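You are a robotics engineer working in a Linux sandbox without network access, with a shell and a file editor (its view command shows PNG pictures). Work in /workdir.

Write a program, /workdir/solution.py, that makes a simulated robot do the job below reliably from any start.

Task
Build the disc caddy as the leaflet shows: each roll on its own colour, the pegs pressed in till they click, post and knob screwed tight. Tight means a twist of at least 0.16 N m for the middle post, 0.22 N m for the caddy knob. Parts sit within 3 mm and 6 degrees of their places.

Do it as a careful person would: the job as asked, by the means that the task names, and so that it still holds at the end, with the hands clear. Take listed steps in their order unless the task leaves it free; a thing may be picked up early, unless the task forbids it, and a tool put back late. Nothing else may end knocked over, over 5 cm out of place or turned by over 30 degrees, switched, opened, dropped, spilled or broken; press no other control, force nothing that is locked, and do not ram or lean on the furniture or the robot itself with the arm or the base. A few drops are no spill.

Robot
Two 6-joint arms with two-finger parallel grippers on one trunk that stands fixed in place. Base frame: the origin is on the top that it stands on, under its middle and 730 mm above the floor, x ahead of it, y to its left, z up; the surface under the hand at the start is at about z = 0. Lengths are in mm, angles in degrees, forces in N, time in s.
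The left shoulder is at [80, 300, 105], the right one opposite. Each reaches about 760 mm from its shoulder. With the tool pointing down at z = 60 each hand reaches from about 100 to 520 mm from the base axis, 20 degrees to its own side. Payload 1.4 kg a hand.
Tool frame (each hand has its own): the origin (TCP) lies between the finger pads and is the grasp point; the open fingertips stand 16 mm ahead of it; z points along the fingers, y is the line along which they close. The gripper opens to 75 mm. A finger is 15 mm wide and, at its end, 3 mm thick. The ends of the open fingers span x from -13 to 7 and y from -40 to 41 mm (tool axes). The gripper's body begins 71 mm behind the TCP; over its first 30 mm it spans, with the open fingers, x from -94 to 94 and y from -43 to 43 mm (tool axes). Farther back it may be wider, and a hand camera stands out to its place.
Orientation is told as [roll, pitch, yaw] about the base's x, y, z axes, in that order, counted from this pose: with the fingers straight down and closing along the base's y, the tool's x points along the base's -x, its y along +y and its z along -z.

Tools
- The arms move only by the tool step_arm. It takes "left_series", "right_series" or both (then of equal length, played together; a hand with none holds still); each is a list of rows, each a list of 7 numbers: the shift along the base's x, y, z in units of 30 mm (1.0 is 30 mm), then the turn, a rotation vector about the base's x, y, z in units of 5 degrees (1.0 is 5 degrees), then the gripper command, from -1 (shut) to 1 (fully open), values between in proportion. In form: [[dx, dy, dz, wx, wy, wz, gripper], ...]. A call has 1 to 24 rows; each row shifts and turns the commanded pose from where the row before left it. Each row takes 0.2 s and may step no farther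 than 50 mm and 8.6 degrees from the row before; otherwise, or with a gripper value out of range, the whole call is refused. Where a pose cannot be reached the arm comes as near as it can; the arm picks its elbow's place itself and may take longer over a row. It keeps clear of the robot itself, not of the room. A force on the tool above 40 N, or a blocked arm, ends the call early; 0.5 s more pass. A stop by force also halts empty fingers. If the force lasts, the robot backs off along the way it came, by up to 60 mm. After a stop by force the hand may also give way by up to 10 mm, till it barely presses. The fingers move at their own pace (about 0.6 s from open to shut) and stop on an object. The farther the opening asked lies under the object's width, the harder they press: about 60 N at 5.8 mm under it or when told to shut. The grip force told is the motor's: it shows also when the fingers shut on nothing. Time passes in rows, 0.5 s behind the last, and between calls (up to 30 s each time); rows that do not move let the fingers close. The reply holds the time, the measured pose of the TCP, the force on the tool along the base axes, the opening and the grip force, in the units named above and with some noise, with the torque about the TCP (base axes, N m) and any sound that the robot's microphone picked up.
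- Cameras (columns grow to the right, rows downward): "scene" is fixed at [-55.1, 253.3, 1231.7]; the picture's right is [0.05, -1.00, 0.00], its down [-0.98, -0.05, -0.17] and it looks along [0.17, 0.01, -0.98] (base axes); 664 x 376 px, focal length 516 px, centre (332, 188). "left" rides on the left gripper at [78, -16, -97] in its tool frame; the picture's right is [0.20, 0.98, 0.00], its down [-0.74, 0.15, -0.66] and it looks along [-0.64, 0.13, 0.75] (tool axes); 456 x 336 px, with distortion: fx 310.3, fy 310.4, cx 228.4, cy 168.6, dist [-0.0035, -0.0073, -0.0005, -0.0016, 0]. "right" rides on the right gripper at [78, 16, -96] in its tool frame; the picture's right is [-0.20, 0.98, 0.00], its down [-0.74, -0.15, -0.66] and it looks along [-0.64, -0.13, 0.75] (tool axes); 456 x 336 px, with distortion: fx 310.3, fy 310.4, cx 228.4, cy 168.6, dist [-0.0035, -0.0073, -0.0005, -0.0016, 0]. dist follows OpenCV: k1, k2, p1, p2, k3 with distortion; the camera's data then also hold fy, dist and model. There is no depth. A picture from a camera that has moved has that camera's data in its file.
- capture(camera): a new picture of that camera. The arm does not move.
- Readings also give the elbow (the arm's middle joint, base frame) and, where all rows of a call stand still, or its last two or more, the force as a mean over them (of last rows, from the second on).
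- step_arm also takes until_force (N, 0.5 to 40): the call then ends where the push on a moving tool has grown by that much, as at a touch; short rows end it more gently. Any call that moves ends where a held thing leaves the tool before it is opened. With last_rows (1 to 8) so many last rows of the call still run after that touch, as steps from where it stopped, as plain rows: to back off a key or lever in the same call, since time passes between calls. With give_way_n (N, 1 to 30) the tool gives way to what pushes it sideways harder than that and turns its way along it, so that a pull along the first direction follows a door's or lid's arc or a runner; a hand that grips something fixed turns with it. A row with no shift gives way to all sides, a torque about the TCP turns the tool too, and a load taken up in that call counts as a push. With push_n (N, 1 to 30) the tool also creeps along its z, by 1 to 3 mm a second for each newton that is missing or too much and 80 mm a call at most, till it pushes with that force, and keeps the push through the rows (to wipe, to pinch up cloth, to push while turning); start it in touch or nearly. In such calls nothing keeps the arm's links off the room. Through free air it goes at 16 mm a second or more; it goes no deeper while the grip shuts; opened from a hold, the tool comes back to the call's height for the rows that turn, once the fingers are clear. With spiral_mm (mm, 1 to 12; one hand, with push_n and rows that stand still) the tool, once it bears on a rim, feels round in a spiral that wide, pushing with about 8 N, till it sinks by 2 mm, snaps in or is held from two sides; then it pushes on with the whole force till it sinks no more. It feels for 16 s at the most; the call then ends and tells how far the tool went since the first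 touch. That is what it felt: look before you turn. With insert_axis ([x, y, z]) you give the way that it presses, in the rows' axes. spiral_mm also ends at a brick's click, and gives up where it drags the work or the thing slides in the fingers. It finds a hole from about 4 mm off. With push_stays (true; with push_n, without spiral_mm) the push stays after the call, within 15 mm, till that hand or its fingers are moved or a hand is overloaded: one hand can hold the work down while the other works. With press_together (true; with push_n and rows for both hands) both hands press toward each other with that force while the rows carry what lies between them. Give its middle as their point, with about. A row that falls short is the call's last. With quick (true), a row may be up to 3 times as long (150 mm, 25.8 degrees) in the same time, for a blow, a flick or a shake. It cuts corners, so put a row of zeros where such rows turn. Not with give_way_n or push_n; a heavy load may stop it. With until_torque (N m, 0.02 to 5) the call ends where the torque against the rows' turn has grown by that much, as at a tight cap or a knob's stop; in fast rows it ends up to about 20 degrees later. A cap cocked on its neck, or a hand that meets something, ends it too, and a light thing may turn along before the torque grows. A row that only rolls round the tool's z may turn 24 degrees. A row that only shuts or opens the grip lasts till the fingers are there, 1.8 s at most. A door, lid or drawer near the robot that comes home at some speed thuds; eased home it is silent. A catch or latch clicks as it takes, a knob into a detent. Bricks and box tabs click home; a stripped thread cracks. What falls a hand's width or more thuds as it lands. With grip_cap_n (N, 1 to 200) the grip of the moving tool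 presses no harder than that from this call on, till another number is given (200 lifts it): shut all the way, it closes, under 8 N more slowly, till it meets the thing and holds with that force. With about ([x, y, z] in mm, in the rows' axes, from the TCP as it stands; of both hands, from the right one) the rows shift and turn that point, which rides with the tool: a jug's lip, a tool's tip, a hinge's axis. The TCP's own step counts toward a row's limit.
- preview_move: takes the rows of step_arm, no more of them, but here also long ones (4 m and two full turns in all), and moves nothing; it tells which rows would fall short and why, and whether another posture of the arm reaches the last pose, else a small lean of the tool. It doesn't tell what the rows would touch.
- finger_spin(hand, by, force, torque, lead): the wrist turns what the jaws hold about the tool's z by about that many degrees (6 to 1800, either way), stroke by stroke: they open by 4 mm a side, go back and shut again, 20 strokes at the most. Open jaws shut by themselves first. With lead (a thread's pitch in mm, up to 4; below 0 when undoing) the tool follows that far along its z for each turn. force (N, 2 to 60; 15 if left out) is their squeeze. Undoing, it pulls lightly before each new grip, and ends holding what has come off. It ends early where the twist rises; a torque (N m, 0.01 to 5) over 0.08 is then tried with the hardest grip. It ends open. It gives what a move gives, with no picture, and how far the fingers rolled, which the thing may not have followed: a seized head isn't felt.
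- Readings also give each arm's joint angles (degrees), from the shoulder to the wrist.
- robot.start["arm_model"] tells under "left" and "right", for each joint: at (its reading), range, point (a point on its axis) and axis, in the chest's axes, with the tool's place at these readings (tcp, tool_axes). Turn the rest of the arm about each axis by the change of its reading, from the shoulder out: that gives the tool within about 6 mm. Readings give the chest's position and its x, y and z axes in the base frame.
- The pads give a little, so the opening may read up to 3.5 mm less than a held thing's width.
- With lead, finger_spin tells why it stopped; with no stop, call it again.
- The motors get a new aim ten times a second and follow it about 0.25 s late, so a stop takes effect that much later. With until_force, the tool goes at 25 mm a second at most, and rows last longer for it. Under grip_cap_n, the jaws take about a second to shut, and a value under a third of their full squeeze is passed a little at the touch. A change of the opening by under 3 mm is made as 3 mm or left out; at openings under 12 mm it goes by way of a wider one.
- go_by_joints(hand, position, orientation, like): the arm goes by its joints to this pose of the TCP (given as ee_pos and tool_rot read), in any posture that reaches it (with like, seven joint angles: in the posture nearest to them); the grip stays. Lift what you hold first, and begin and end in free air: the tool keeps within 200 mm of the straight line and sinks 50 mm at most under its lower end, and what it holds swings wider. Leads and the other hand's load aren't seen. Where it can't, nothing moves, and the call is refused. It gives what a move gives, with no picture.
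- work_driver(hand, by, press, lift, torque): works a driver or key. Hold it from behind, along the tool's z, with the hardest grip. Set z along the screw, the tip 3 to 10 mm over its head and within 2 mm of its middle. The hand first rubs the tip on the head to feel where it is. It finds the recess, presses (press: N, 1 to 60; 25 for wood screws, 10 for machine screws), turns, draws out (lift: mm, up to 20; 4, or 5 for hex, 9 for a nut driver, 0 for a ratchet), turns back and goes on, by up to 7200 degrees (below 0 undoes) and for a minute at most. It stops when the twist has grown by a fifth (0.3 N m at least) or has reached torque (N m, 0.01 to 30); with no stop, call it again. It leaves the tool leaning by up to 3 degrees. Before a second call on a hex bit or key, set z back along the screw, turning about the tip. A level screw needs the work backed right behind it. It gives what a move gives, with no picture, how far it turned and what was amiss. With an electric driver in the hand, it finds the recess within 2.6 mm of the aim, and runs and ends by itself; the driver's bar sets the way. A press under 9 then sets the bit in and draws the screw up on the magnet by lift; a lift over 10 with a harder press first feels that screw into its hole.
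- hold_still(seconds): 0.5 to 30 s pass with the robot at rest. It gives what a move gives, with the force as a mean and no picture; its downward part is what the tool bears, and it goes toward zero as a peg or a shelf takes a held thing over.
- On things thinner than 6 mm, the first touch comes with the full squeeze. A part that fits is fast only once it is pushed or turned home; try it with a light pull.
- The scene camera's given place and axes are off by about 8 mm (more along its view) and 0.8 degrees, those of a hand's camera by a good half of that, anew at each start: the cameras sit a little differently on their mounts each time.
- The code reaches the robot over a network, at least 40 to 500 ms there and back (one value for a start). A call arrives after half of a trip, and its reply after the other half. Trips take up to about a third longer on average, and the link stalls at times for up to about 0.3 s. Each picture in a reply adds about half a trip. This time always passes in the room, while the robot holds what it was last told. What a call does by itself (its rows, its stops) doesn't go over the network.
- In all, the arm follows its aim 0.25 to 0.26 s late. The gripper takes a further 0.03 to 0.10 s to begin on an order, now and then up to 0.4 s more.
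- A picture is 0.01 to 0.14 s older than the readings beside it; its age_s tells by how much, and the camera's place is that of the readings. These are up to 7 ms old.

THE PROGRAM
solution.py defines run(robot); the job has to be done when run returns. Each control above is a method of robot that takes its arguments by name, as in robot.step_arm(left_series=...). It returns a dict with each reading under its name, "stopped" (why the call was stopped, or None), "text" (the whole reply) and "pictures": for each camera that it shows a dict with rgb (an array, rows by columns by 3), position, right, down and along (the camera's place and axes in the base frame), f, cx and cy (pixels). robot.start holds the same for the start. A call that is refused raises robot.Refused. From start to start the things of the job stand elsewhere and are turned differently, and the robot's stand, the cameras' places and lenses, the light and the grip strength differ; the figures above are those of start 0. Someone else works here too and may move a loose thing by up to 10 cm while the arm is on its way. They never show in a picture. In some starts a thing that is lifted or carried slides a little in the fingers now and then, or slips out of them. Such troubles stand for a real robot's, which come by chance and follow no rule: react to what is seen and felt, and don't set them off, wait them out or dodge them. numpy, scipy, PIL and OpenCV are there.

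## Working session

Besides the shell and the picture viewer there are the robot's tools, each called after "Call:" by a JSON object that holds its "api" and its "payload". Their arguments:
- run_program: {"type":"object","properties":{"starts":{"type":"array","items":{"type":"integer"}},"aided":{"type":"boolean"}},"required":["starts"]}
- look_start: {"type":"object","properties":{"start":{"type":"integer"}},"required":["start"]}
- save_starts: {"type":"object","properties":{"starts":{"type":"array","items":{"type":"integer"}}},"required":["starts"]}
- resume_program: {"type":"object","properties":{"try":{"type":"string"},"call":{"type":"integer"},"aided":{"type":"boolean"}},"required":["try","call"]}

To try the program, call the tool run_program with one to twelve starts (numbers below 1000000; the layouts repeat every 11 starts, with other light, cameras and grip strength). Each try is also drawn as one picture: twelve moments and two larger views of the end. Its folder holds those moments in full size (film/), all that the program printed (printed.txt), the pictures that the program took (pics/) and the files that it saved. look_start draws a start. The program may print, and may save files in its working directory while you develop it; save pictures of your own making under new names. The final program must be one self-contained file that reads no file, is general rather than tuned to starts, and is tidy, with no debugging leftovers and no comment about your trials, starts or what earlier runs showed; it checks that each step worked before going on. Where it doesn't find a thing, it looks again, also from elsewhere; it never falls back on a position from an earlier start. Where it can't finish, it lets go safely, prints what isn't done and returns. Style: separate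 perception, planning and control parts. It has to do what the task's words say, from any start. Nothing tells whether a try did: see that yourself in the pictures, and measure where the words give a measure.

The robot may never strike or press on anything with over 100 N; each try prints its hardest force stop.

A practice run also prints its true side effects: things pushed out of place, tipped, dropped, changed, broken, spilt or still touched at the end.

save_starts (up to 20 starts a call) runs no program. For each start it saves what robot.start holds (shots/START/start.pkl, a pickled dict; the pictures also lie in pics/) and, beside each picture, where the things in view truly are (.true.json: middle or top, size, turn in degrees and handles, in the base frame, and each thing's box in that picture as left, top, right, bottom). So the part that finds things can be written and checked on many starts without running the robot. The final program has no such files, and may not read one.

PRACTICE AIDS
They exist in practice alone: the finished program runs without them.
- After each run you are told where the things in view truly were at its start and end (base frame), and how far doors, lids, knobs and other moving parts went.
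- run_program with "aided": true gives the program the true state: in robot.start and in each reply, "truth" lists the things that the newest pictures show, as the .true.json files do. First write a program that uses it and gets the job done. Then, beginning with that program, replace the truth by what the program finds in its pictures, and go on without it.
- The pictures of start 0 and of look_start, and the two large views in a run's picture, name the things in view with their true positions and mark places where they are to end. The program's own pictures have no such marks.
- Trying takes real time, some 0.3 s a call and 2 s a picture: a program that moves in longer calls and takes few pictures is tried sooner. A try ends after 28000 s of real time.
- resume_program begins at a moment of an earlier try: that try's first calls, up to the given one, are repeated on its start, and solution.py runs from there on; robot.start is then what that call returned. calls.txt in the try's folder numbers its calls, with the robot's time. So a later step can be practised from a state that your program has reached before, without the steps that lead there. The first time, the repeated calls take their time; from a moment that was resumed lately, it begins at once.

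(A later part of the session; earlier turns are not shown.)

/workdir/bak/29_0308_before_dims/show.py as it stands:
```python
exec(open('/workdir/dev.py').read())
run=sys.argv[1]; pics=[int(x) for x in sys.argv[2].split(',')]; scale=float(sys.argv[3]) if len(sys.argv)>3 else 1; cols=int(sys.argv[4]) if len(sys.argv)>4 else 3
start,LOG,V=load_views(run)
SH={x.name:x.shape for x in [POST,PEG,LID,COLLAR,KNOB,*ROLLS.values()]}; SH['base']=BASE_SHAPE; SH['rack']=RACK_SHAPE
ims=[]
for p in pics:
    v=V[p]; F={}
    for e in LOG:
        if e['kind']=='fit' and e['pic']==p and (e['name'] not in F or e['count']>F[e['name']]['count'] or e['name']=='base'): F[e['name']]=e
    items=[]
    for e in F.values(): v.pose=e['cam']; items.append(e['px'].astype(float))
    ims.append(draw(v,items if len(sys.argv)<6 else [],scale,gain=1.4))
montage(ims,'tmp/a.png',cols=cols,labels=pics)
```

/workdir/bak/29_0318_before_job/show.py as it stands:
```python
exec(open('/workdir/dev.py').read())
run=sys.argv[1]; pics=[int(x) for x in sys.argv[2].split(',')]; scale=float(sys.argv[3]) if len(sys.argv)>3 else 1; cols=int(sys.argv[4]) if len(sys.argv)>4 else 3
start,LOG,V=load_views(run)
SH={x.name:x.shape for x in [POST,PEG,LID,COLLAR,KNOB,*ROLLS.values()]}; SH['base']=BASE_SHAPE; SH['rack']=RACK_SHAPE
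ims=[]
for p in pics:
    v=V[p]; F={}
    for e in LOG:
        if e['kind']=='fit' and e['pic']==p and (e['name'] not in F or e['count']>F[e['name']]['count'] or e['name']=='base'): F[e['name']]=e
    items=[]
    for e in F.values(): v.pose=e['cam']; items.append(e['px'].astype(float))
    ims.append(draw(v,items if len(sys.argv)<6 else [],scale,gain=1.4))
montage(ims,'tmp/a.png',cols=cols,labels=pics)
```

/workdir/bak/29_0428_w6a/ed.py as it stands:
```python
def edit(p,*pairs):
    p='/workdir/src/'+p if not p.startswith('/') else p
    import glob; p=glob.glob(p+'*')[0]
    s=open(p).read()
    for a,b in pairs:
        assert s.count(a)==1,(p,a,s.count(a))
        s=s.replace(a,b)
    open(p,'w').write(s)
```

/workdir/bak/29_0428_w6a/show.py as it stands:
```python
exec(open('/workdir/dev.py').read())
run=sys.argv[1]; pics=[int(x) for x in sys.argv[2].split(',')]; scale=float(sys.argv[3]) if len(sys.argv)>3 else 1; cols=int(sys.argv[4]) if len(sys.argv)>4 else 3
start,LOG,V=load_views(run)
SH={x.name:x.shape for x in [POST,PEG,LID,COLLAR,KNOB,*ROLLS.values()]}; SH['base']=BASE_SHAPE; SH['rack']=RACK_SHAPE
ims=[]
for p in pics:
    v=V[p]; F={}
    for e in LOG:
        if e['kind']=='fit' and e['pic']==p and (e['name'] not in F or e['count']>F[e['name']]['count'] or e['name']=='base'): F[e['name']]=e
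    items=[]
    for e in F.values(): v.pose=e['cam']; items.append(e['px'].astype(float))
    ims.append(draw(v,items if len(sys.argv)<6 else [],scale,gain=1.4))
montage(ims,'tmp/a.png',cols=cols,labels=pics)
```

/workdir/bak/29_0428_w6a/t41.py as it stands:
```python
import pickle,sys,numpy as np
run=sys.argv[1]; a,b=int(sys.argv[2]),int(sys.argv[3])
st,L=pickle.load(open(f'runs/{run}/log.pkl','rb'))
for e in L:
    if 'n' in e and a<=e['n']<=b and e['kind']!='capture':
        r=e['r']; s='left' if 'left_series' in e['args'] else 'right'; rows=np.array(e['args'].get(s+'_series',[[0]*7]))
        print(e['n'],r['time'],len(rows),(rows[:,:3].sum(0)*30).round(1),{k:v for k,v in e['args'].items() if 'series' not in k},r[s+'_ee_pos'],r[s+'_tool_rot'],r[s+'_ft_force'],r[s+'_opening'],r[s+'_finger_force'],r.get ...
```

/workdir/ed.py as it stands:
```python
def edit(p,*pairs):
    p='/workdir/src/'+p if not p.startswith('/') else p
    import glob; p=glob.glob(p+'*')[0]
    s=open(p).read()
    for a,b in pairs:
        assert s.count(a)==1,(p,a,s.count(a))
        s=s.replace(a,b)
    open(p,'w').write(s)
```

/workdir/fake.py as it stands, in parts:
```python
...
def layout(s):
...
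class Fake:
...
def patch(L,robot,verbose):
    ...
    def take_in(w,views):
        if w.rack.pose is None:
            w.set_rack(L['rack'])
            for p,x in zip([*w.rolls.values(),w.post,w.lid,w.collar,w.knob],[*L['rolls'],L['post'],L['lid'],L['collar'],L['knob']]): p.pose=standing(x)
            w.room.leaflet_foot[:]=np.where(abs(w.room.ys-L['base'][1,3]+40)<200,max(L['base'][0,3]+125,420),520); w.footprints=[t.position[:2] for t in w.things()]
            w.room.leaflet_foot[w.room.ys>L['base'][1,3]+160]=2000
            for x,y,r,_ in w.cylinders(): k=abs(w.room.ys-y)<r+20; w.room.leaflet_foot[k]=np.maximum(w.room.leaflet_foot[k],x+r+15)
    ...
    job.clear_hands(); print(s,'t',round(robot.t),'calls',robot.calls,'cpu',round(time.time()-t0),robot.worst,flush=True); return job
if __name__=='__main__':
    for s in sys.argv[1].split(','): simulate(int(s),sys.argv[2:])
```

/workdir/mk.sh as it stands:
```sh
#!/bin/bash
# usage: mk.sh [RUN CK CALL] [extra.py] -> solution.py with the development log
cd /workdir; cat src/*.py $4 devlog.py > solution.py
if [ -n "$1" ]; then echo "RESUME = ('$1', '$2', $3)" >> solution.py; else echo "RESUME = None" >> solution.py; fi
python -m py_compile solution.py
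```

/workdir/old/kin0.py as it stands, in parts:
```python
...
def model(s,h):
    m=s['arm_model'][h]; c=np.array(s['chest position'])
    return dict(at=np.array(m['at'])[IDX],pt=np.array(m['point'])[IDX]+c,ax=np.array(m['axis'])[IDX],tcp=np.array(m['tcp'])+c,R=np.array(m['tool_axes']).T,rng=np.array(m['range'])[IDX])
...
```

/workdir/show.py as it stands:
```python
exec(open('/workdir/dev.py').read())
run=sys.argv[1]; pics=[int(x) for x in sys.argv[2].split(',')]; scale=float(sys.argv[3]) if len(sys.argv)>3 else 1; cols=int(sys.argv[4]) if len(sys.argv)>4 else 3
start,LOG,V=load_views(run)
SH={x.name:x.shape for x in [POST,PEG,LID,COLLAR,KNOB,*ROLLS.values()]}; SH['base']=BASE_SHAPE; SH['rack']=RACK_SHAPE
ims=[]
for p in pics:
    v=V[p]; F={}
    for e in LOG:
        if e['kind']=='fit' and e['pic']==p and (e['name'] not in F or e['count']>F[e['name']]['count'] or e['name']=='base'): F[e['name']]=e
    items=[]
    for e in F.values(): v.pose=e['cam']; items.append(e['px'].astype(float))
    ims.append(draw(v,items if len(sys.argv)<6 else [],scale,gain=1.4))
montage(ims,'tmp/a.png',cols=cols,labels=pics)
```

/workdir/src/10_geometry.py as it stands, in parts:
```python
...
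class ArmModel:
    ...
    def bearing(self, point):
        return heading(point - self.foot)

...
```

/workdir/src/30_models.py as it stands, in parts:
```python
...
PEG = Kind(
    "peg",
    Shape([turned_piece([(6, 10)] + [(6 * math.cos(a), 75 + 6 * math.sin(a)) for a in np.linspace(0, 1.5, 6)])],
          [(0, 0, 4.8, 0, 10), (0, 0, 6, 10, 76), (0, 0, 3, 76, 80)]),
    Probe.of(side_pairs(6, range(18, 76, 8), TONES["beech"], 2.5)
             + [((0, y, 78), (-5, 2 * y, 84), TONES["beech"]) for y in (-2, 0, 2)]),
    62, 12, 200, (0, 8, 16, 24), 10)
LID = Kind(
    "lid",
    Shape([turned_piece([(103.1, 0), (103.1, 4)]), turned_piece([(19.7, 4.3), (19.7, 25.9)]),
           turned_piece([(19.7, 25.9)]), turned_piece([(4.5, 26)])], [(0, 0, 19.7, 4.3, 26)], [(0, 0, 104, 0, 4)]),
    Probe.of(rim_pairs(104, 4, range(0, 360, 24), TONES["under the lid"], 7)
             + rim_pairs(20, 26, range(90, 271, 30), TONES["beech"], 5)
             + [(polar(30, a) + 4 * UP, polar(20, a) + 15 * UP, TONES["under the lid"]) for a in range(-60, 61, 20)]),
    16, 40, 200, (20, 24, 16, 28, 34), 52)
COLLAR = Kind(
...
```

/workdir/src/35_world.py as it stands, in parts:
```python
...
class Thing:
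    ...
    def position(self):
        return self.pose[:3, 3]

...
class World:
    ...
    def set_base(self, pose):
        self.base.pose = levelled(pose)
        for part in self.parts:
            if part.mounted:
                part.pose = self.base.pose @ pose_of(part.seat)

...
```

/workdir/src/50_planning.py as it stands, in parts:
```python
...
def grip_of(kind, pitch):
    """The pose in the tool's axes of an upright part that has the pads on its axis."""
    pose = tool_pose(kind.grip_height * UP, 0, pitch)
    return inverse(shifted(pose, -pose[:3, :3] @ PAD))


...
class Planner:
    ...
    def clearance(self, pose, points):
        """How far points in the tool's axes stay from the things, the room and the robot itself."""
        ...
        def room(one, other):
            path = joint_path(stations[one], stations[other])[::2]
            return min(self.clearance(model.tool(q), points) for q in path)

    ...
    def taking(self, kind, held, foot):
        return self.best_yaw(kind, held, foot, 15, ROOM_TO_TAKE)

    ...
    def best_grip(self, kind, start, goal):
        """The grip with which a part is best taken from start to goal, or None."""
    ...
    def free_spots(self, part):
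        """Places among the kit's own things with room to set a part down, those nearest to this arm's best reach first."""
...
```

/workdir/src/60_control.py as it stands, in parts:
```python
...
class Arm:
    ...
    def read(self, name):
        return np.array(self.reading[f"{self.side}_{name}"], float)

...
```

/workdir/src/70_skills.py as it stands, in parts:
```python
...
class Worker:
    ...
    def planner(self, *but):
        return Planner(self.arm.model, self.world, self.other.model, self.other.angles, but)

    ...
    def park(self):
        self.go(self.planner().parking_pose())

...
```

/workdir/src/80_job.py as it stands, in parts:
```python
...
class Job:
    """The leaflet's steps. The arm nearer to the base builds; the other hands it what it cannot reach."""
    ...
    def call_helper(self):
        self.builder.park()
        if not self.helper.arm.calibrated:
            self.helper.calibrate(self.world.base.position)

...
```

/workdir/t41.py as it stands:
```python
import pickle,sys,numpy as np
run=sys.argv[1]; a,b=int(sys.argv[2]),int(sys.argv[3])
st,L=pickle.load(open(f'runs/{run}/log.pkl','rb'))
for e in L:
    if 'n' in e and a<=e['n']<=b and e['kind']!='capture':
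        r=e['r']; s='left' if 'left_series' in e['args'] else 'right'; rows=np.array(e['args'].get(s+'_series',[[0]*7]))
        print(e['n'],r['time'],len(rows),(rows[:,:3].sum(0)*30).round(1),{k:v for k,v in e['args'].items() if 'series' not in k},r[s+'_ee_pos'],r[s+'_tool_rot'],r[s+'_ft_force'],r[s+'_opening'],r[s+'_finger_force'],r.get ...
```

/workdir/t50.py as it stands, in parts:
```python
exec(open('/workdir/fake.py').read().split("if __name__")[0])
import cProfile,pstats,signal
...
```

```bash
cd /workdir; export OMP_NUM_THREADS=1 OPENBLAS_NUM_THREADS=1; sed -i 's/(20, 24, 16, 28, 34)/(20, 24, 16, 28, 34, 8, 0)/; s/62, 12, 200, (0, 8, 16, 24), 10/62, 12, 200, (0, 8, 16, 24, 32), 10/' src/30_models.py; cat > t51.py <<'EOF'
exec(open('/workdir/fake.py').read().split("if __name__")[0])
for s in range(11):
    robot=Fake(s); L=layout(s); patch(L,robot,()); job=robot.job=Job(robot); w=job.world; w.set_base(L['base']); w.take_in([])
    job.helper.park(); w.room.left+=15
    p=max(w.pegs,key=lambda p:p.position[1]); pl=job.builder.planner(p)
    print(s,w.room.left,p.position[:2],[tuple(np.round(np.array(pl.taking(PEG,grip_of(PEG,k),p.position))-[0,pl.model.bearing(p.position)]).astype(int).tolist()) for k in PEG.pitches],'lid',w.lid.position[:2],[round(job.builder.planner(w.lid).taking(LID,grip_of(LID,k),w.lid.position)[0]) for k in LID.pitches[:5]])
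EOF
python t51.py
```

```text
0 870.0 [120. 715.] [(38, -85), (41, 15), (41, 15), (41, 15), (41, 15)] lid [321. 715.] [43, 43, 43, 43, 43]
1 755.0 [218.51 604.99] [(39, -55), (42, 0), (42, 0), (41, 10), (40, 40)] lid [434. 539.] [43, 43, 43, 43, 43]
2 800.0 [164.31 708.51] [(-2, -45), (-5, 120), (-3, -105), (0, 10), (41, 5)] lid [427. 602.] [43, 43, 43, 43, 43]
3 765.0 [193.65 592.17] [(42, 0), (42, 0), (42, 0), (41, 5), (40, 40)] lid [401. 532.] [43, 43, 43, 43, 43]
4 745.0 [170.78 592.69] [(39, -40), (41, 5), (41, 5), (41, 5), (41, 5)] lid [432. 516.] [43, 43, 43, 43, 43]
5 745.0 [183.47 581.95] [(41, -20), (42, 0), (42, 0), (42, 0), (42, 0)] lid [414. 531.] [43, 43, 43, 43, 43]
6 800.0 [141.39 670.1 ] [(37, 115), (37, -80), (42, 0), (42, 0), (40, 35)] lid [385. 576.] [43, 43, 43, 43, 43]
7 760.0 [208.23 626.19] [(38, -85), (38, -85), (41, 10), (41, 10), (41, 10)] lid [406. 522.] [43, 43, 43, 43, 43]
8 640.0 [190.73 525.3 ] [(33, -65), (32, -95), (30, 25), (41, 25), (40, -35)] lid [419. 441.] [43, 43, 43, 43, 43]
9 525.0 [199.56 376.13] [(41, 30), (40, 50), (40, 55), (40, -45), (40, -50)] lid [482. 301.] [43, 43, 43, 43, 43]
10 725.0 [166.66 602.89] [(34, -75), (33, -85), (34, 5), (41, 15), (40, 45)] lid [433. 531.] [43, 43, 43, 43, 43]
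```

```bash
cd /workdir; export OMP_NUM_THREADS=1 OPENBLAS_NUM_THREADS=1; python - <<'EOF'
from ed import edit
edit('80',('''        """Of the parts of one step, one that can be taken straight to its seat. Any peg may go into any socket."""
        for place, part in itertools.product(parts, parts):
            if part.kind is place.kind and part.pose is not None and len(parts) > 1:
''','''        """Of the parts of one step, one that can be taken straight to its seat, those hemmed in by the room first.

        Any peg may go into any socket."""
        known = [part for part in parts if part.pose is not None]
        known.sort(key=lambda part: self.world.room.clearance(part.position[None]))
        for part, place in itertools.product(known, parts):
            if part.kind is place.kind and len(parts) > 1:
'''))
EOF
sed -i 's/w.room.leaflet_foot\[:\]=np.where/w.room.left+=15; w.room.leaflet_foot[:]=np.where/' fake.py
(timeout 300 python -u fake.py 2,10 TROUBLE > tmp/f1.txt 2>&1 &) ; timeout 300 python -u fake.py 9,0 TROUBLE  > tmp/f2.txt 2>&1; cat tmp/f1.txt tmp/f2.txt | grep -v TROUBLE | cut -c1-150 | uniq -c | head -40; ./mk.sh
```

```text
      1    cal 8
      1 2 t 883 calls 430 cpu 38 {'joint': (1.5, 'peg', 232), 'hand': (7.0, 'blue roll', 143), 'load': (8.0, 'peg', 314)}
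      1    cal 8
      1 10 t 905 calls 442 cpu 46 {'joint': (1.6, 'knob', 440), 'hand': (6.1, 'yellow roll', 87), 'load': (8.0, 'peg', 226)}
      2    cal 8
      6 Trouble: the knob is out of reach
      1    gave up knob too much trouble with one step
      1 9 t 871 calls 410 cpu 89 {'joint': (1.5, 'peg', 279), 'hand': (7.7, 'white roll', 201), 'load': (8.0, 'peg', 278)}
      1    cal 8
      1 0 t 879 calls 431 cpu 41 {'joint': (1.7, 'peg', 252), 'hand': (8.0, 'collar', 382), 'load': (8.1, 'peg', 235)}
```

```bash
cd /workdir; export OMP_NUM_THREADS=1 OPENBLAS_NUM_THREADS=1; python - <<'EOF'
from ed import edit
edit('80',('''        kind, builder = part.kind, self.builder.planner(part)
        spots = (spot for spot in builder.free_spots(part) if builder.best_grip(kind, spot, seat) is not None)
        spots = list(itertools.islice(spots, 8))
        for worker in (self.builder, self.helper):
            if worker is self.helper:
                self.call_helper()
            for spot in spots:
                grip = worker.planner(part).best_grip(kind, part.position, spot)
                if grip is not None:
''','''        kind, builder = part.kind, self.builder.planner(part)
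        for worker in (self.builder, self.helper):
            if worker is self.helper:
                self.call_helper()
            planner = worker.planner(part)
            for spot in planner.free_spots(part, builder.model.foot)[:25]:
                grip = planner.best_grip(kind, part.position, spot)
                if grip is not None and builder.best_grip(kind, spot, seat) is not None:
'''),('''        spots = (spot for spot in self.builder.planner().free_spots(part)
''','''        spots = (spot for spot in planner.free_spots(part, self.builder.arm.model.foot)
'''))
edit('50',('''    def free_spots(self, part):
        """Places among the kit's own things with room to set a part down, those nearest to this arm's best reach first."""
''','''    def free_spots(self, part, taker):
        """Places among the kit's own things with room for a part, those handy for this arm and one at taker first."""
'''),('''        cost = abs(np.linalg.norm(spots - self.model.foot[:2], axis=1) - 330) - 4 * np.minimum(room, 40)
''','''        strain = np.max([abs(np.linalg.norm(spots - foot[:2], axis=1) - 330) for foot in (self.model.foot, taker)], 0)
        cost = strain - 4 * np.minimum(room, 40)
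'''))
EOF
timeout 300 python -u fake.py 9 TROUBLE  2>&1 | grep -v TROUBLE | cut -c1-150 | uniq -c | head -40; ./mk.sh
```

```text
      2    cal 8
      1 9 t 1004 calls 473 cpu 52 {'joint': (1.5, 'peg', 279), 'hand': (1.9, 'knob', 434), 'load': (-8.0, 'post', 74)}
```

Call:
{"api": "run_program", "payload": {"starts": [2,7,8,9,10,12]}}

```text
start 2: the program ran to its end; ended at 551 s after 340 calls; force stops 0; side effects: none; picture: runs/031_start2/film.png
truly, at the start (base frame, mm): caddy base middle [322.0, 357.0, 18.0], turned -95.0 degrees; disc roll middle [296.0, 115.0, 24.0], turned 97.0 degrees; disc roll middle [134.0, 224.0, 24.0], turned 99.0 degrees; disc roll middle [214.0, 187.0, 24.0], turned 93.0 degrees; disc roll middle [107.0, 121.0, 24.0], turned 54.0 degrees; disc roll middle [320.0, 184.0, 24.0], turned 91.0 degrees; caddy lid middle [427.0, 602.0, 13.0], turned 86.0 degrees; brass collar middle [354.0, 70.0, 8.0], turned 82.0 degrees; guide peg middle [164.0, 708.0, 48.0], turned 75.0 degrees; guide peg middle [154.0, 670.0, 48.0], turned 75.0 degrees; guide peg middle [144.0, 631.0, 48.0], turned 75.0 degrees; guide peg middle [133.0, 593.0, 48.0], turned 75.0 degrees; guide peg middle [123.0, 554.0, 48.0], turned 75.0 degrees; guide peg middle [211.0, 696.0, 48.0], turned 75.0 degrees; guide peg middle [200.0, 657.0, 48.0], turned 75.0 degrees; guide peg middle [190.0, 619.0, 48.0], turned 75.0 degrees
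truly, at the end (base frame, mm): caddy base middle [322.0, 357.0, 18.0], turned -95.0 degrees; disc roll middle [296.0, 115.0, 24.0], turned 97.0 degrees; disc roll middle [134.0, 224.0, 24.0], turned 99.0 degrees; disc roll middle [214.0, 187.0, 24.0], turned 93.0 degrees; disc roll middle [107.0, 121.0, 24.0], turned 54.0 degrees; disc roll middle [320.0, 184.0, 24.0], turned 91.0 degrees; caddy lid middle [427.0, 602.0, 13.0], turned 86.0 degrees; brass collar middle [354.0, 70.0, 8.0], turned 82.0 degrees; guide peg middle [164.0, 708.0, 48.0], turned 75.0 degrees; guide peg middle [154.0, 670.0, 48.0], turned 75.0 degrees; guide peg middle [143.0, 631.0, 48.0], turned 75.0 degrees; guide peg middle [133.0, 593.0, 48.0], turned 75.0 degrees; guide peg middle [123.0, 554.0, 48.0], turned 75.0 degrees; guide peg middle [211.0, 696.0, 48.0], turned 75.0 degrees; guide peg middle [200.0, 657.0, 48.0], turned 75.0 degrees; guide peg middle [190.0, 619.0, 48.0], turned 75.0 degrees
Trouble: stopped on the way: stopped in row 3 (left hand): the held thing left the tool; the commanded pose is now the measured one
Trouble: the post is not found
Trouble: the post is not found
Trouble: the post is not found
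Trouble: the post is not found
Trouble: the post is not found
Giving up: too much trouble with one step
Not done: post, green roll, blue roll, pink roll, white roll, yellow roll, peg, peg, peg, peg, peg, peg, peg, peg, peg, peg, lid, collar, knob

start 7: the program ran to its end; ended at 1377 s after 743 calls; force stops 0; side effects: none; picture: runs/031_start7/film.png
truly, at the start (base frame, mm): caddy base middle [281.0, 265.0, 18.0], turned -92.0 degrees; disc roll middle [305.0, 21.0, 24.0], turned 81.0 degrees; disc roll middle [94.0, 136.0, 24.0], turned 126.0 degrees; disc roll middle [303.0, 98.0, 24.0], turned 82.0 degrees; disc roll middle [195.0, -8.0, 24.0], turned 98.0 degrees; disc roll middle [392.0, 84.0, 24.0], turned 108.0 degrees; caddy lid middle [406.0, 522.0, 13.0], turned 89.0 degrees; brass collar middle [399.0, 4.0, 8.0], turned 110.0 degrees; guide peg middle [208.0, 626.0, 48.0], turned 69.0 degrees; guide peg middle [194.0, 589.0, 48.0], turned 69.0 degrees; guide peg middle [180.0, 552.0, 48.0], turned 69.0 degrees; guide peg middle [165.0, 514.0, 48.0], turned 69.0 degrees; guide peg middle [151.0, 477.0, 48.0], turned 69.0 degrees; guide peg middle [253.0, 609.0, 48.0], turned 69.0 degrees; guide peg middle [239.0, 572.0, 48.0], turned 69.0 degrees; guide peg middle [224.0, 534.0, 48.0], turned 69.0 degrees
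truly, at the end (base frame, mm): caddy base middle [281.0, 265.0, 18.0], turned -92.0 degrees; disc roll middle [224.0, 268.0, 46.0], turned -1.0 degrees; disc roll middle [261.0, 211.0, 46.0], turned 168.0 degrees; disc roll middle [326.0, 230.0, 46.0], turned 125.0 degrees; disc roll middle [328.0, 299.0, 46.0], turned 169.0 degrees; disc roll middle [265.0, 322.0, 46.0], turned -152.0 degrees; caddy lid middle [281.0, 266.0, 127.0], turned 68.0 degrees; brass collar middle [281.0, 266.0, 148.0], turned 167.0 degrees; guide peg middle [365.0, 293.0, 64.0], turned 80.0 degrees; guide peg middle [281.0, 354.0, 64.0], turned 29.0 degrees; guide peg middle [197.0, 293.0, 64.0], turned -58.0 degrees; guide peg middle [229.0, 194.0, 64.0], turned 18.0 degrees; guide peg middle [333.0, 194.0, 65.0], turned -17.0 degrees; guide peg middle [235.0, 341.0, 64.0], turned 2.0 degrees; guide peg middle [195.0, 244.0, 64.0], turned -45.0 degrees; guide peg middle [274.0, 177.0, 64.0], turned -16.0 degrees
Trouble: stopped on the way: stopped in row 5 (left hand): the held thing left the tool; the commanded pose is now the measured one
The caddy is built.

start 8: the program ran to its end; ended at 1296 s after 741 calls; force stops 0; side effects: none; picture: runs/031_start8/film.png
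truly, at the start (base frame, mm): caddy base middle [283.0, 153.0, 18.0], turned -83.0 degrees; disc roll middle [295.0, -97.0, 24.0], turned 89.0 degrees; disc roll middle [106.0, 83.0, 24.0], turned 96.0 degrees; disc roll middle [264.0, -15.0, 24.0], turned 115.0 degrees; disc roll middle [159.0, -103.0, 24.0], turned 69.0 degrees; disc roll middle [368.0, -12.0, 24.0], turned 88.0 degrees; caddy lid middle [419.0, 441.0, 13.0], turned 86.0 degrees; brass collar middle [385.0, -79.0, 8.0], turned 109.0 degrees; guide peg middle [146.0, 507.0, 48.0], turned 112.0 degrees; guide peg middle [161.0, 470.0, 48.0], turned 112.0 degrees; guide peg middle [207.0, 359.0, 48.0], turned 112.0 degrees; guide peg middle [190.0, 525.0, 48.0], turned 112.0 degrees; guide peg middle [205.0, 488.0, 48.0], turned 112.0 degrees; guide peg middle [251.0, 377.0, 48.0], turned 112.0 degrees; middle post middle [316.0, -195.0, 72.0], turned 84.0 degrees; caddy knob middle [261.0, -208.0, 19.0], turned 105.0 degrees
truly, at the end (base frame, mm): caddy base middle [282.0, 153.0, 18.0], turned -83.0 degrees; disc roll middle [224.0, 145.0, 46.0], turned 16.0 degrees; disc roll middle [272.0, 97.0, 46.0], turned 108.0 degrees; disc roll middle [334.0, 126.0, 46.0], turned 105.0 degrees; disc roll middle [324.0, 194.0, 46.0], turned 148.0 degrees; disc roll middle [257.0, 206.0, 46.0], turned -152.0 degrees; caddy lid middle [282.0, 154.0, 127.0], turned 31.0 degrees; brass collar middle [282.0, 153.0, 148.0], turned 116.0 degrees; guide peg middle [327.0, 229.0, 65.0], turned 84.0 degrees; guide peg middle [224.0, 220.0, 64.0], turned 53.0 degrees; guide peg middle [201.0, 118.0, 64.0], turned 0.0 degrees; guide peg middle [291.0, 66.0, 65.0], turned -10.0 degrees; guide peg middle [369.0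, 134.0, 65.0], turned 16.0 degrees; guide peg middle [361.0, 194.0, 65.0], turned 113.0 degrees; guide peg middle [268.0, 241.0, 65.0], turned 43.0 degrees; guide peg middle [195.0, 166.0, 65.0], turned 5.0 degrees
Trouble: the post does not find its thread
Trouble: the post does not find its thread
The caddy is built.

start 9: the program ran to its end; ended at 1575 s after 824 calls; force stops 0; side effects: none; picture: runs/031_start9/film.png
truly, at the start (base frame, mm): caddy base middle [260.0, 47.0, 18.0], turned -88.0 degrees; disc roll middle [294.0, -179.0, 24.0], turned 75.0 degrees; disc roll middle [154.0, -114.0, 24.0], turned 102.0 degrees; disc roll middle [291.0, -107.0, 24.0], turned 88.0 degrees; disc roll middle [168.0, -195.0, 24.0], turned 83.0 degrees; disc roll middle [396.0, -104.0, 24.0], turned 94.0 degrees; caddy lid middle [482.0, 301.0, 13.0], turned 99.0 degrees; brass collar middle [375.0, -166.0, 8.0], turned 85.0 degrees; guide peg middle [200.0, 376.0, 48.0], turned 74.0 degrees; guide peg middle [189.0, 338.0, 48.0], turned 74.0 degrees; guide peg middle [177.0, 299.0, 48.0], turned 74.0 degrees; guide peg middle [166.0, 261.0, 48.0], turned 74.0 degrees; guide peg middle [155.0, 222.0, 48.0], turned 74.0 degrees; guide peg middle [246.0, 362.0, 48.0], turned 74.0 degrees; guide peg middle [235.0, 324.0, 48.0], turned 74.0 degrees; guide peg middle [223.0, 286.0, 48.0], turned 74.0 degrees
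truly, at the end (base frame, mm): caddy base middle [261.0, 47.0, 18.0], turned -89.0 degrees; disc roll middle [203.0, 46.0, 46.0], turned 133.0 degrees; disc roll middle [245.0, -8.0, 46.0], turned 109.0 degrees; disc roll middle [309.0, 15.0, 46.0], turned 74.0 degrees; disc roll middle [307.0, 81.0, 46.0], turned 55.0 degrees; disc roll middle [242.0, 101.0, 46.0], turned 111.0 degrees; caddy lid middle [261.0, 46.0, 127.0], turned 48.0 degrees; brass collar middle [261.0, 46.0, 148.0], turned 25.0 degrees; guide peg middle [317.0, -21.0, 65.0], turned 16.0 degrees; guide peg middle [213.0, -28.0, 65.0], turned -38.0 degrees; guide peg middle [175.0, 69.0, 64.0], turned -31.0 degrees; guide peg middle [255.0, 135.0, 64.0], turned 117.0 degrees; guide peg middle [344.0, 19.0, 64.0], turned -103.0 degrees; guide peg middle [176.0, 21.0, 64.0], turned -20.0 degrees; guide peg middle [209.0, 119.0, 64.0], turned 40.0 degrees; guide peg middle [313.0, 118.0, 64.0], turned 73.0 degrees
Trouble: stopped on the way: out of reach
Trouble: stopped on the way: out of reach
The caddy is built.

start 10: the program ran to its end; ended at 1468 s after 760 calls; force stops 0; side effects: none; picture: runs/031_start10/film.png
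truly, at the start (base frame, mm): caddy base middle [297.0, 262.0, 18.0], turned -93.0 degrees; disc roll middle [290.0, 10.0, 24.0], turned 77.0 degrees; disc roll middle [125.0, 133.0, 24.0], turned 101.0 degrees; disc roll middle [273.0, 84.0, 24.0], turned 86.0 degrees; disc roll middle [187.0, 2.0, 24.0], turned 50.0 degrees; disc roll middle [384.0, 95.0, 24.0], turned 72.0 degrees; caddy lid middle [433.0, 531.0, 13.0], turned 90.0 degrees; brass collar middle [352.0, -2.0, 8.0], turned 79.0 degrees; guide peg middle [121.0, 588.0, 48.0], turned 108.0 degrees; guide peg middle [133.0, 550.0, 48.0], turned 108.0 degrees; guide peg middle [146.0, 512.0, 48.0], turned 108.0 degrees; guide peg middle [158.0, 474.0, 48.0], turned 108.0 degrees; guide peg middle [167.0, 603.0, 48.0], turned 108.0 degrees; guide peg middle [179.0, 565.0, 48.0], turned 108.0 degrees; guide peg middle [191.0, 527.0, 48.0], turned 108.0 degrees; middle post middle [436.0, -24.0, 72.0], turned 111.0 degrees
truly, at the end (base frame, mm): caddy base middle [297.0, 262.0, 18.0], turned -93.0 degrees; disc roll middle [238.0, 265.0, 46.0], turned -1.0 degrees; disc roll middle [275.0, 208.0, 46.0], turned 128.0 degrees; disc roll middle [342.0, 224.0, 46.0], turned 133.0 degrees; disc roll middle [345.0, 292.0, 46.0], turned -173.0 degrees; disc roll middle [281.0, 318.0, 46.0], turned 170.0 degrees; caddy lid middle [297.0, 262.0, 127.0], turned 50.0 degrees; brass collar middle [296.0, 262.0, 148.0], turned 116.0 degrees; guide peg middle [347.0, 190.0, 64.0], turned -39.0 degrees; guide peg middle [243.0, 192.0, 64.0], turned 40.0 degrees; guide peg middle [213.0, 291.0, 64.0], turned -24.0 degrees; guide peg middle [298.0, 350.0, 65.0], turned 52.0 degrees; guide peg middle [381.0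, 288.0, 65.0], turned 115.0 degrees; guide peg middle [378.0, 227.0, 65.0], turned 43.0 degrees; guide peg middle [289.0, 174.0, 64.0], turned 17.0 degrees; guide peg middle [211.0, 243.0, 64.0], turned 22.0 degrees
Trouble: stopped on the way: stopped in row 5 (left hand): the held thing left the tool; the commanded pose is now the measured one
The caddy is built.

start 12: the program ran to its end; ended at 1499 s after 807 calls; force stops 0; side effects: none; picture: runs/031_start12/film.png
truly, at the start (base frame, mm): caddy base middle [271.0, 271.0, 18.0], turned -95.0 degrees; disc roll middle [274.0, -3.0, 24.0], turned 86.0 degrees; disc roll middle [100.0, 146.0, 24.0], turned 88.0 degrees; disc roll middle [259.0, 116.0, 24.0], turned 91.0 degrees; disc roll middle [122.0, 42.0, 24.0], turned 100.0 degrees; disc roll middle [364.0, 59.0, 24.0], turned 64.0 degrees; caddy lid middle [434.0, 539.0, 13.0], turned 82.0 degrees; brass collar middle [376.0, -11.0, 8.0], turned 64.0 degrees; guide peg middle [183.0, 481.0, 48.0], turned 96.0 degrees; guide peg middle [187.0, 441.0, 48.0], turned 96.0 degrees; guide peg middle [223.0, 565.0, 48.0], turned 96.0 degrees; guide peg middle [227.0, 526.0, 48.0], turned 96.0 degrees; guide peg middle [231.0, 486.0, 48.0], turned 96.0 degrees; guide peg middle [235.0, 446.0, 48.0], turned 96.0 degrees; middle post middle [372.0, -87.0, 72.0], turned 75.0 degrees; caddy knob middle [248.0, -73.0, 19.0], turned 87.0 degrees
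truly, at the end (base frame, mm): caddy base middle [270.0, 271.0, 18.0], turned -95.0 degrees; disc roll middle [214.0, 277.0, 46.0], turned 7.0 degrees; disc roll middle [247.0, 219.0, 46.0], turned 123.0 degrees; disc roll middle [313.0, 233.0, 46.0], turned 134.0 degrees; disc roll middle [320.0, 300.0, 46.0], turned 170.0 degrees; disc roll middle [258.0, 328.0, 46.0], turned -180.0 degrees; caddy lid middle [270.0, 271.0, 127.0], turned 45.0 degrees; brass collar middle [270.0, 271.0, 148.0], turned 107.0 degrees; guide peg middle [228.0, 349.0, 64.0], turned 46.0 degrees; guide peg middle [260.0, 184.0, 64.0], turned 14.0 degrees; guide peg middle [350.0, 234.0, 64.0], turned 45.0 degrees; guide peg middle [356.0, 294.0, 64.0], turned 78.0 degrees; guide peg middle [275.0, 359.0, 64.0], turned 40.0 degrees; guide peg middle [188.0, 303.0, 65.0], turned 80.0 degrees; guide peg middle [215.0, 203.0, 64.0], turned 56.0 degrees; guide peg middle [319.0, 197.0, 64.0], turned 36.0 degrees
Trouble: the blue roll is not where it was
Trouble: the peg did not click
The caddy is built.
```

```bash
cd /workdir; for s in 2 7 10; do echo == $s; grep -v settle runs/031_start$s/notes.txt | grep -B5 -A7 -m1 "TROUBLE" | cut -c1-190; done; grep "search post" runs/031_start2/notes.txt | head -4
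```

```text
== 2
[65 p21 t119] grasp miss 1.7990121165322437 [-1.1  -1.08 -0.13]
[67 p21 t122] opening 26.9 58.5 held [ 9.7   0.22 86.26]
[68 p21 t123] first stroke 118.14661291053885 -91.85338708946115
[68 p21 t123] bring post 1 twist 60
[69 p21 t124]   ! step_arm ['stopped in row 3 (left hand): the held thing left the tool; the commanded pose is now the measured one']
[69 p21 t124] TROUBLE stopped on the way: stopped in row 3 (left hand): the held thing left the tool; the commanded pose is now the measured one
[79 p24 t135] search post [(284.0, 80.0, 0.24), (277.0, -52.0, 0.18)]
[103 p34 t176] search post [(90.0, 520.0, 0.28), (250.0, 260.0, 0.25)]
[121 p42 t198] calibrated right 8 [ 0.11 -0.89 -0.17  1.44  1.69 -1.54  0.08  0.09  0.16  0.33  0.09  0.04] [318.38 351.4   -0.  ] [0.79 1.64 0.55 0.77 3.07 2.96 1.29 1.7 ]
[138 p50 t225] search post [(295.0, 245.0, 0.25), (222.0, -340.0, 0.25)]
[138 p50 t225] walls 848.0 -1975.0
[139 p50 t230] TROUBLE the post is not found
[140 p50 t231]   ! step_arm ['heard: thud']
== 7
[531 p114 t961] locate lid [-0.72  1.34 -0.84] 0.88 253 0.56
[531 p114 t961] grasp miss 1.85926644132642 [ 0.18  0.08 -0.09]
[533 p114 t964] opening 39.0 55.4 held [ 5.1  -0.   24.93]
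[534 p114 t965] bring lid 38 twist 0
[535 p114 t967]   ! step_arm ['stopped in row 5 (left hand): the held thing left the tool; the commanded pose is now the measured one']
[535 p114 t967] TROUBLE stopped on the way: stopped in row 5 (left hand): the held thing left the tool; the commanded pose is now the measured one
[544 p117 t980] search lid [(396.0, 523.0, 0.73), (393.0, 641.0, 0.19)]
[544 p117 t980] grip lid 20 38
[547 p118 t985] locate lid [-1.55 -1.91  0.9 ] 0.99 226 0.66
[551 p119 t991] locate lid [-1.1  -0.52 -0.81] 0.94 291 0.66
[553 p120 t993] locate lid [-0.78  0.51 -1.12] 0.89 252 0.52
[553 p120 t993] grasp miss 2.258456057191687 [ 0.28 -0.08  0.03]
[557 p120 t998] opening 38.6 53.9 held [ 1.74 -0.3  23.93]
== 10
[255 p51 t484] locate green roll [1.11 0.48 0.76] 0.93 338 0.52
[255 p51 t484] grasp miss 2.195360215824238 [-0.11 -0.12 -0.05]
[258 p51 t489] opening 48.9 16.8 held [ 4.81 -0.22 49.  ]
[259 p51 t491] bring green roll 37 twist 0
[260 p51 t494]   ! step_arm ['stopped in row 5 (left hand): the held thing left the tool; the commanded pose is now the measured one']
[260 p51 t494] TROUBLE stopped on the way: stopped in row 5 (left hand): the held thing left the tool; the commanded pose is now the measured one
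[269 p54 t507] search green roll [(187.0, -1.0, 0.63), (165.0, 22.0, 0.12)]
[269 p54 t507] grip green roll 8 35
[272 p55 t513] locate green roll [-1.76  3.34  0.65] 0.93 177 0.59
[275 p56 t518] locate green roll [-0.29  1.71  0.16] 0.94 316 0.62
[277 p57 t520] locate green roll [0.34 0.35 0.43] 0.93 343 0.49
[277 p57 t520] grasp miss 1.7269192917861267 [-0.06 -0.01 -0.11]
[280 p57 t526] opening 48.9 16.2 held [ 4.01  0.49 47.81]
[56 p18 t86] search post [(412.0, 40.0, 0.56), (268.0, 10.0, 0.2)]
[79 p24 t135] search post [(284.0, 80.0, 0.24), (277.0, -52.0, 0.18)]
[103 p34 t176] search post [(90.0, 520.0, 0.28), (250.0, 260.0, 0.25)]
[138 p50 t225] search post [(295.0, 245.0, 0.25), (222.0, -340.0, 0.25)]
```

View /workdir/runs/031_start2/film.png

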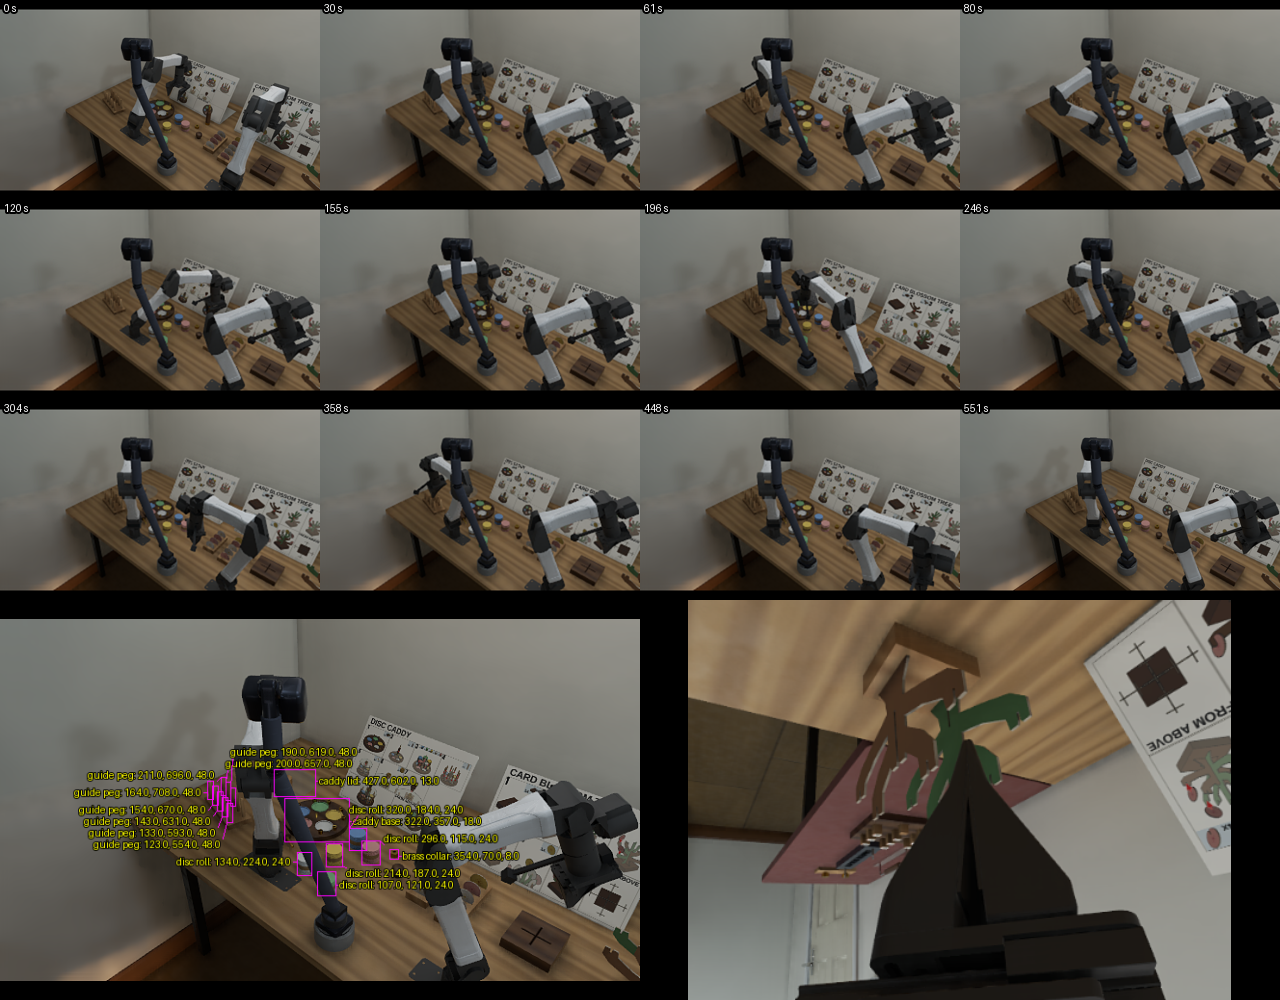

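```bash
cd /workdir; python t41.py 031_start2 67 72 | cut -c1-170;python t41.py 031_start7 533 537| cut -c1-170; python t41.py 031_start10 258 262| cut -c1-170; python show.py 031_start2 21,22,23,24,25,26,27,28,29,43,44,45 1 4 raw
```

```text
67 121.6 1 [0. 0. 0.] {} [420.8, 32.1, 90.1] [-0.2, -12.4, -38.5] [0.5, -1.0, 0.3] 26.9 58.5 None 
68 122.8 3 [-0.6  0.5 14.2] {} [420.1, 32.5, 103.7] [-0.2, -12.6, -38.5] [-3.2, 2.0, -3.1] 26.9 59.0 None 
69 124.1 7 [ -2.1   1.6 153.1] {} [429.5, 25.4, 179.1] [-0.1, -20.7, -38.6] [1.8, -0.6, -1.0] 7.3 59.3 None stopped in row 3 (left hand): the held thing left 
70 125.0 1 [0. 0. 0.] {} [431.9, 24.0, 178.8] [0.0, -21.1, -38.6] [1.6, -2.8, 1.3] 7.3 59.1 None 
71 126.0 2 [ 0.  -0.   4.5] {} [429.1, 26.5, 176.4] [-0.1, -20.7, -38.5] [3.4, -3.4, 2.0] 7.3 58.8 None 
72 127.1 2 [ 2.6 -2.8  6.9] {} [432.1, 23.9, 184.5] [-0.1, -22.8, -38.6] [3.0, -2.9, 0.0] 7.1 58.8 None 
533 963.7 1 [0. 0. 0.] {} [401.6, 527.1, 28.1] [0.2, -22.2, 31.1] [0.9, 0.3, 0.1] 39.0 55.4 None 
534 965.1 3 [ 1.6  1.1 17.9] {} [398.0, 524.4, 35.6] [0.1, -20.7, 31.1] [-2.8, -3.1, -5.0] 39.0 54.5 None 
535 967.4 7 [ -3.   -2.  171.7] {} [400.2, 525.0, 176.7] [0.1, -22.2, 31.0] [0.1, -0.2, 0.7] 0.0 42.4 None stopped in row 5 (left hand): the held thing left 
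536 968.4 1 [0. 0. 0.] {} [400.3, 524.8, 176.7] [0.1, -22.2, 31.0] [-1.6, -0.6, -0.8] 0.0 42.3 None 
537 969.8 3 [-0.2 -0.1 25.6] {} [400.4, 525.3, 203.1] [0.1, -22.4, 31.0] [-3.5, -2.0, -3.0] 0.0 42.5 None 
258 489.2 1 [0. 0. 0.] {} [179.6, -3.2, 50.9] [-0.9, -9.9, -67.4] [-0.8, 0.4, 0.6] 48.9 16.8 None 
259 490.6 3 [ 0.1 -0.2 18.2] {} [179.9, -3.1, 65.0] [-0.9, -9.6, -67.4] [-1.3, 1.5, -3.5] 48.9 17.2 None 
260 493.8 7 [ -0.8   2.  170.3] {} [179.1, -4.1, 222.5] [-1.1, -15.0, -67.4] [-2.2, 7.2, -6.8] 21.6 0.0 None stopped in row 5 (left hand): the held thing left 
261 494.8 1 [0. 0. 0.] {} [180.3, -3.3, 222.5] [-1.1, -15.1, -67.2] [1.1, -4.7, 4.1] 3.4 0.0 None 
262 496.1 2 [ 0.4 -1.  -2.1] {} [181.2, -5.7, 218.5] [-1.2, -16.1, -67.2] [0.3, -2.8, 2.6] 0.0 0.1 None 
```

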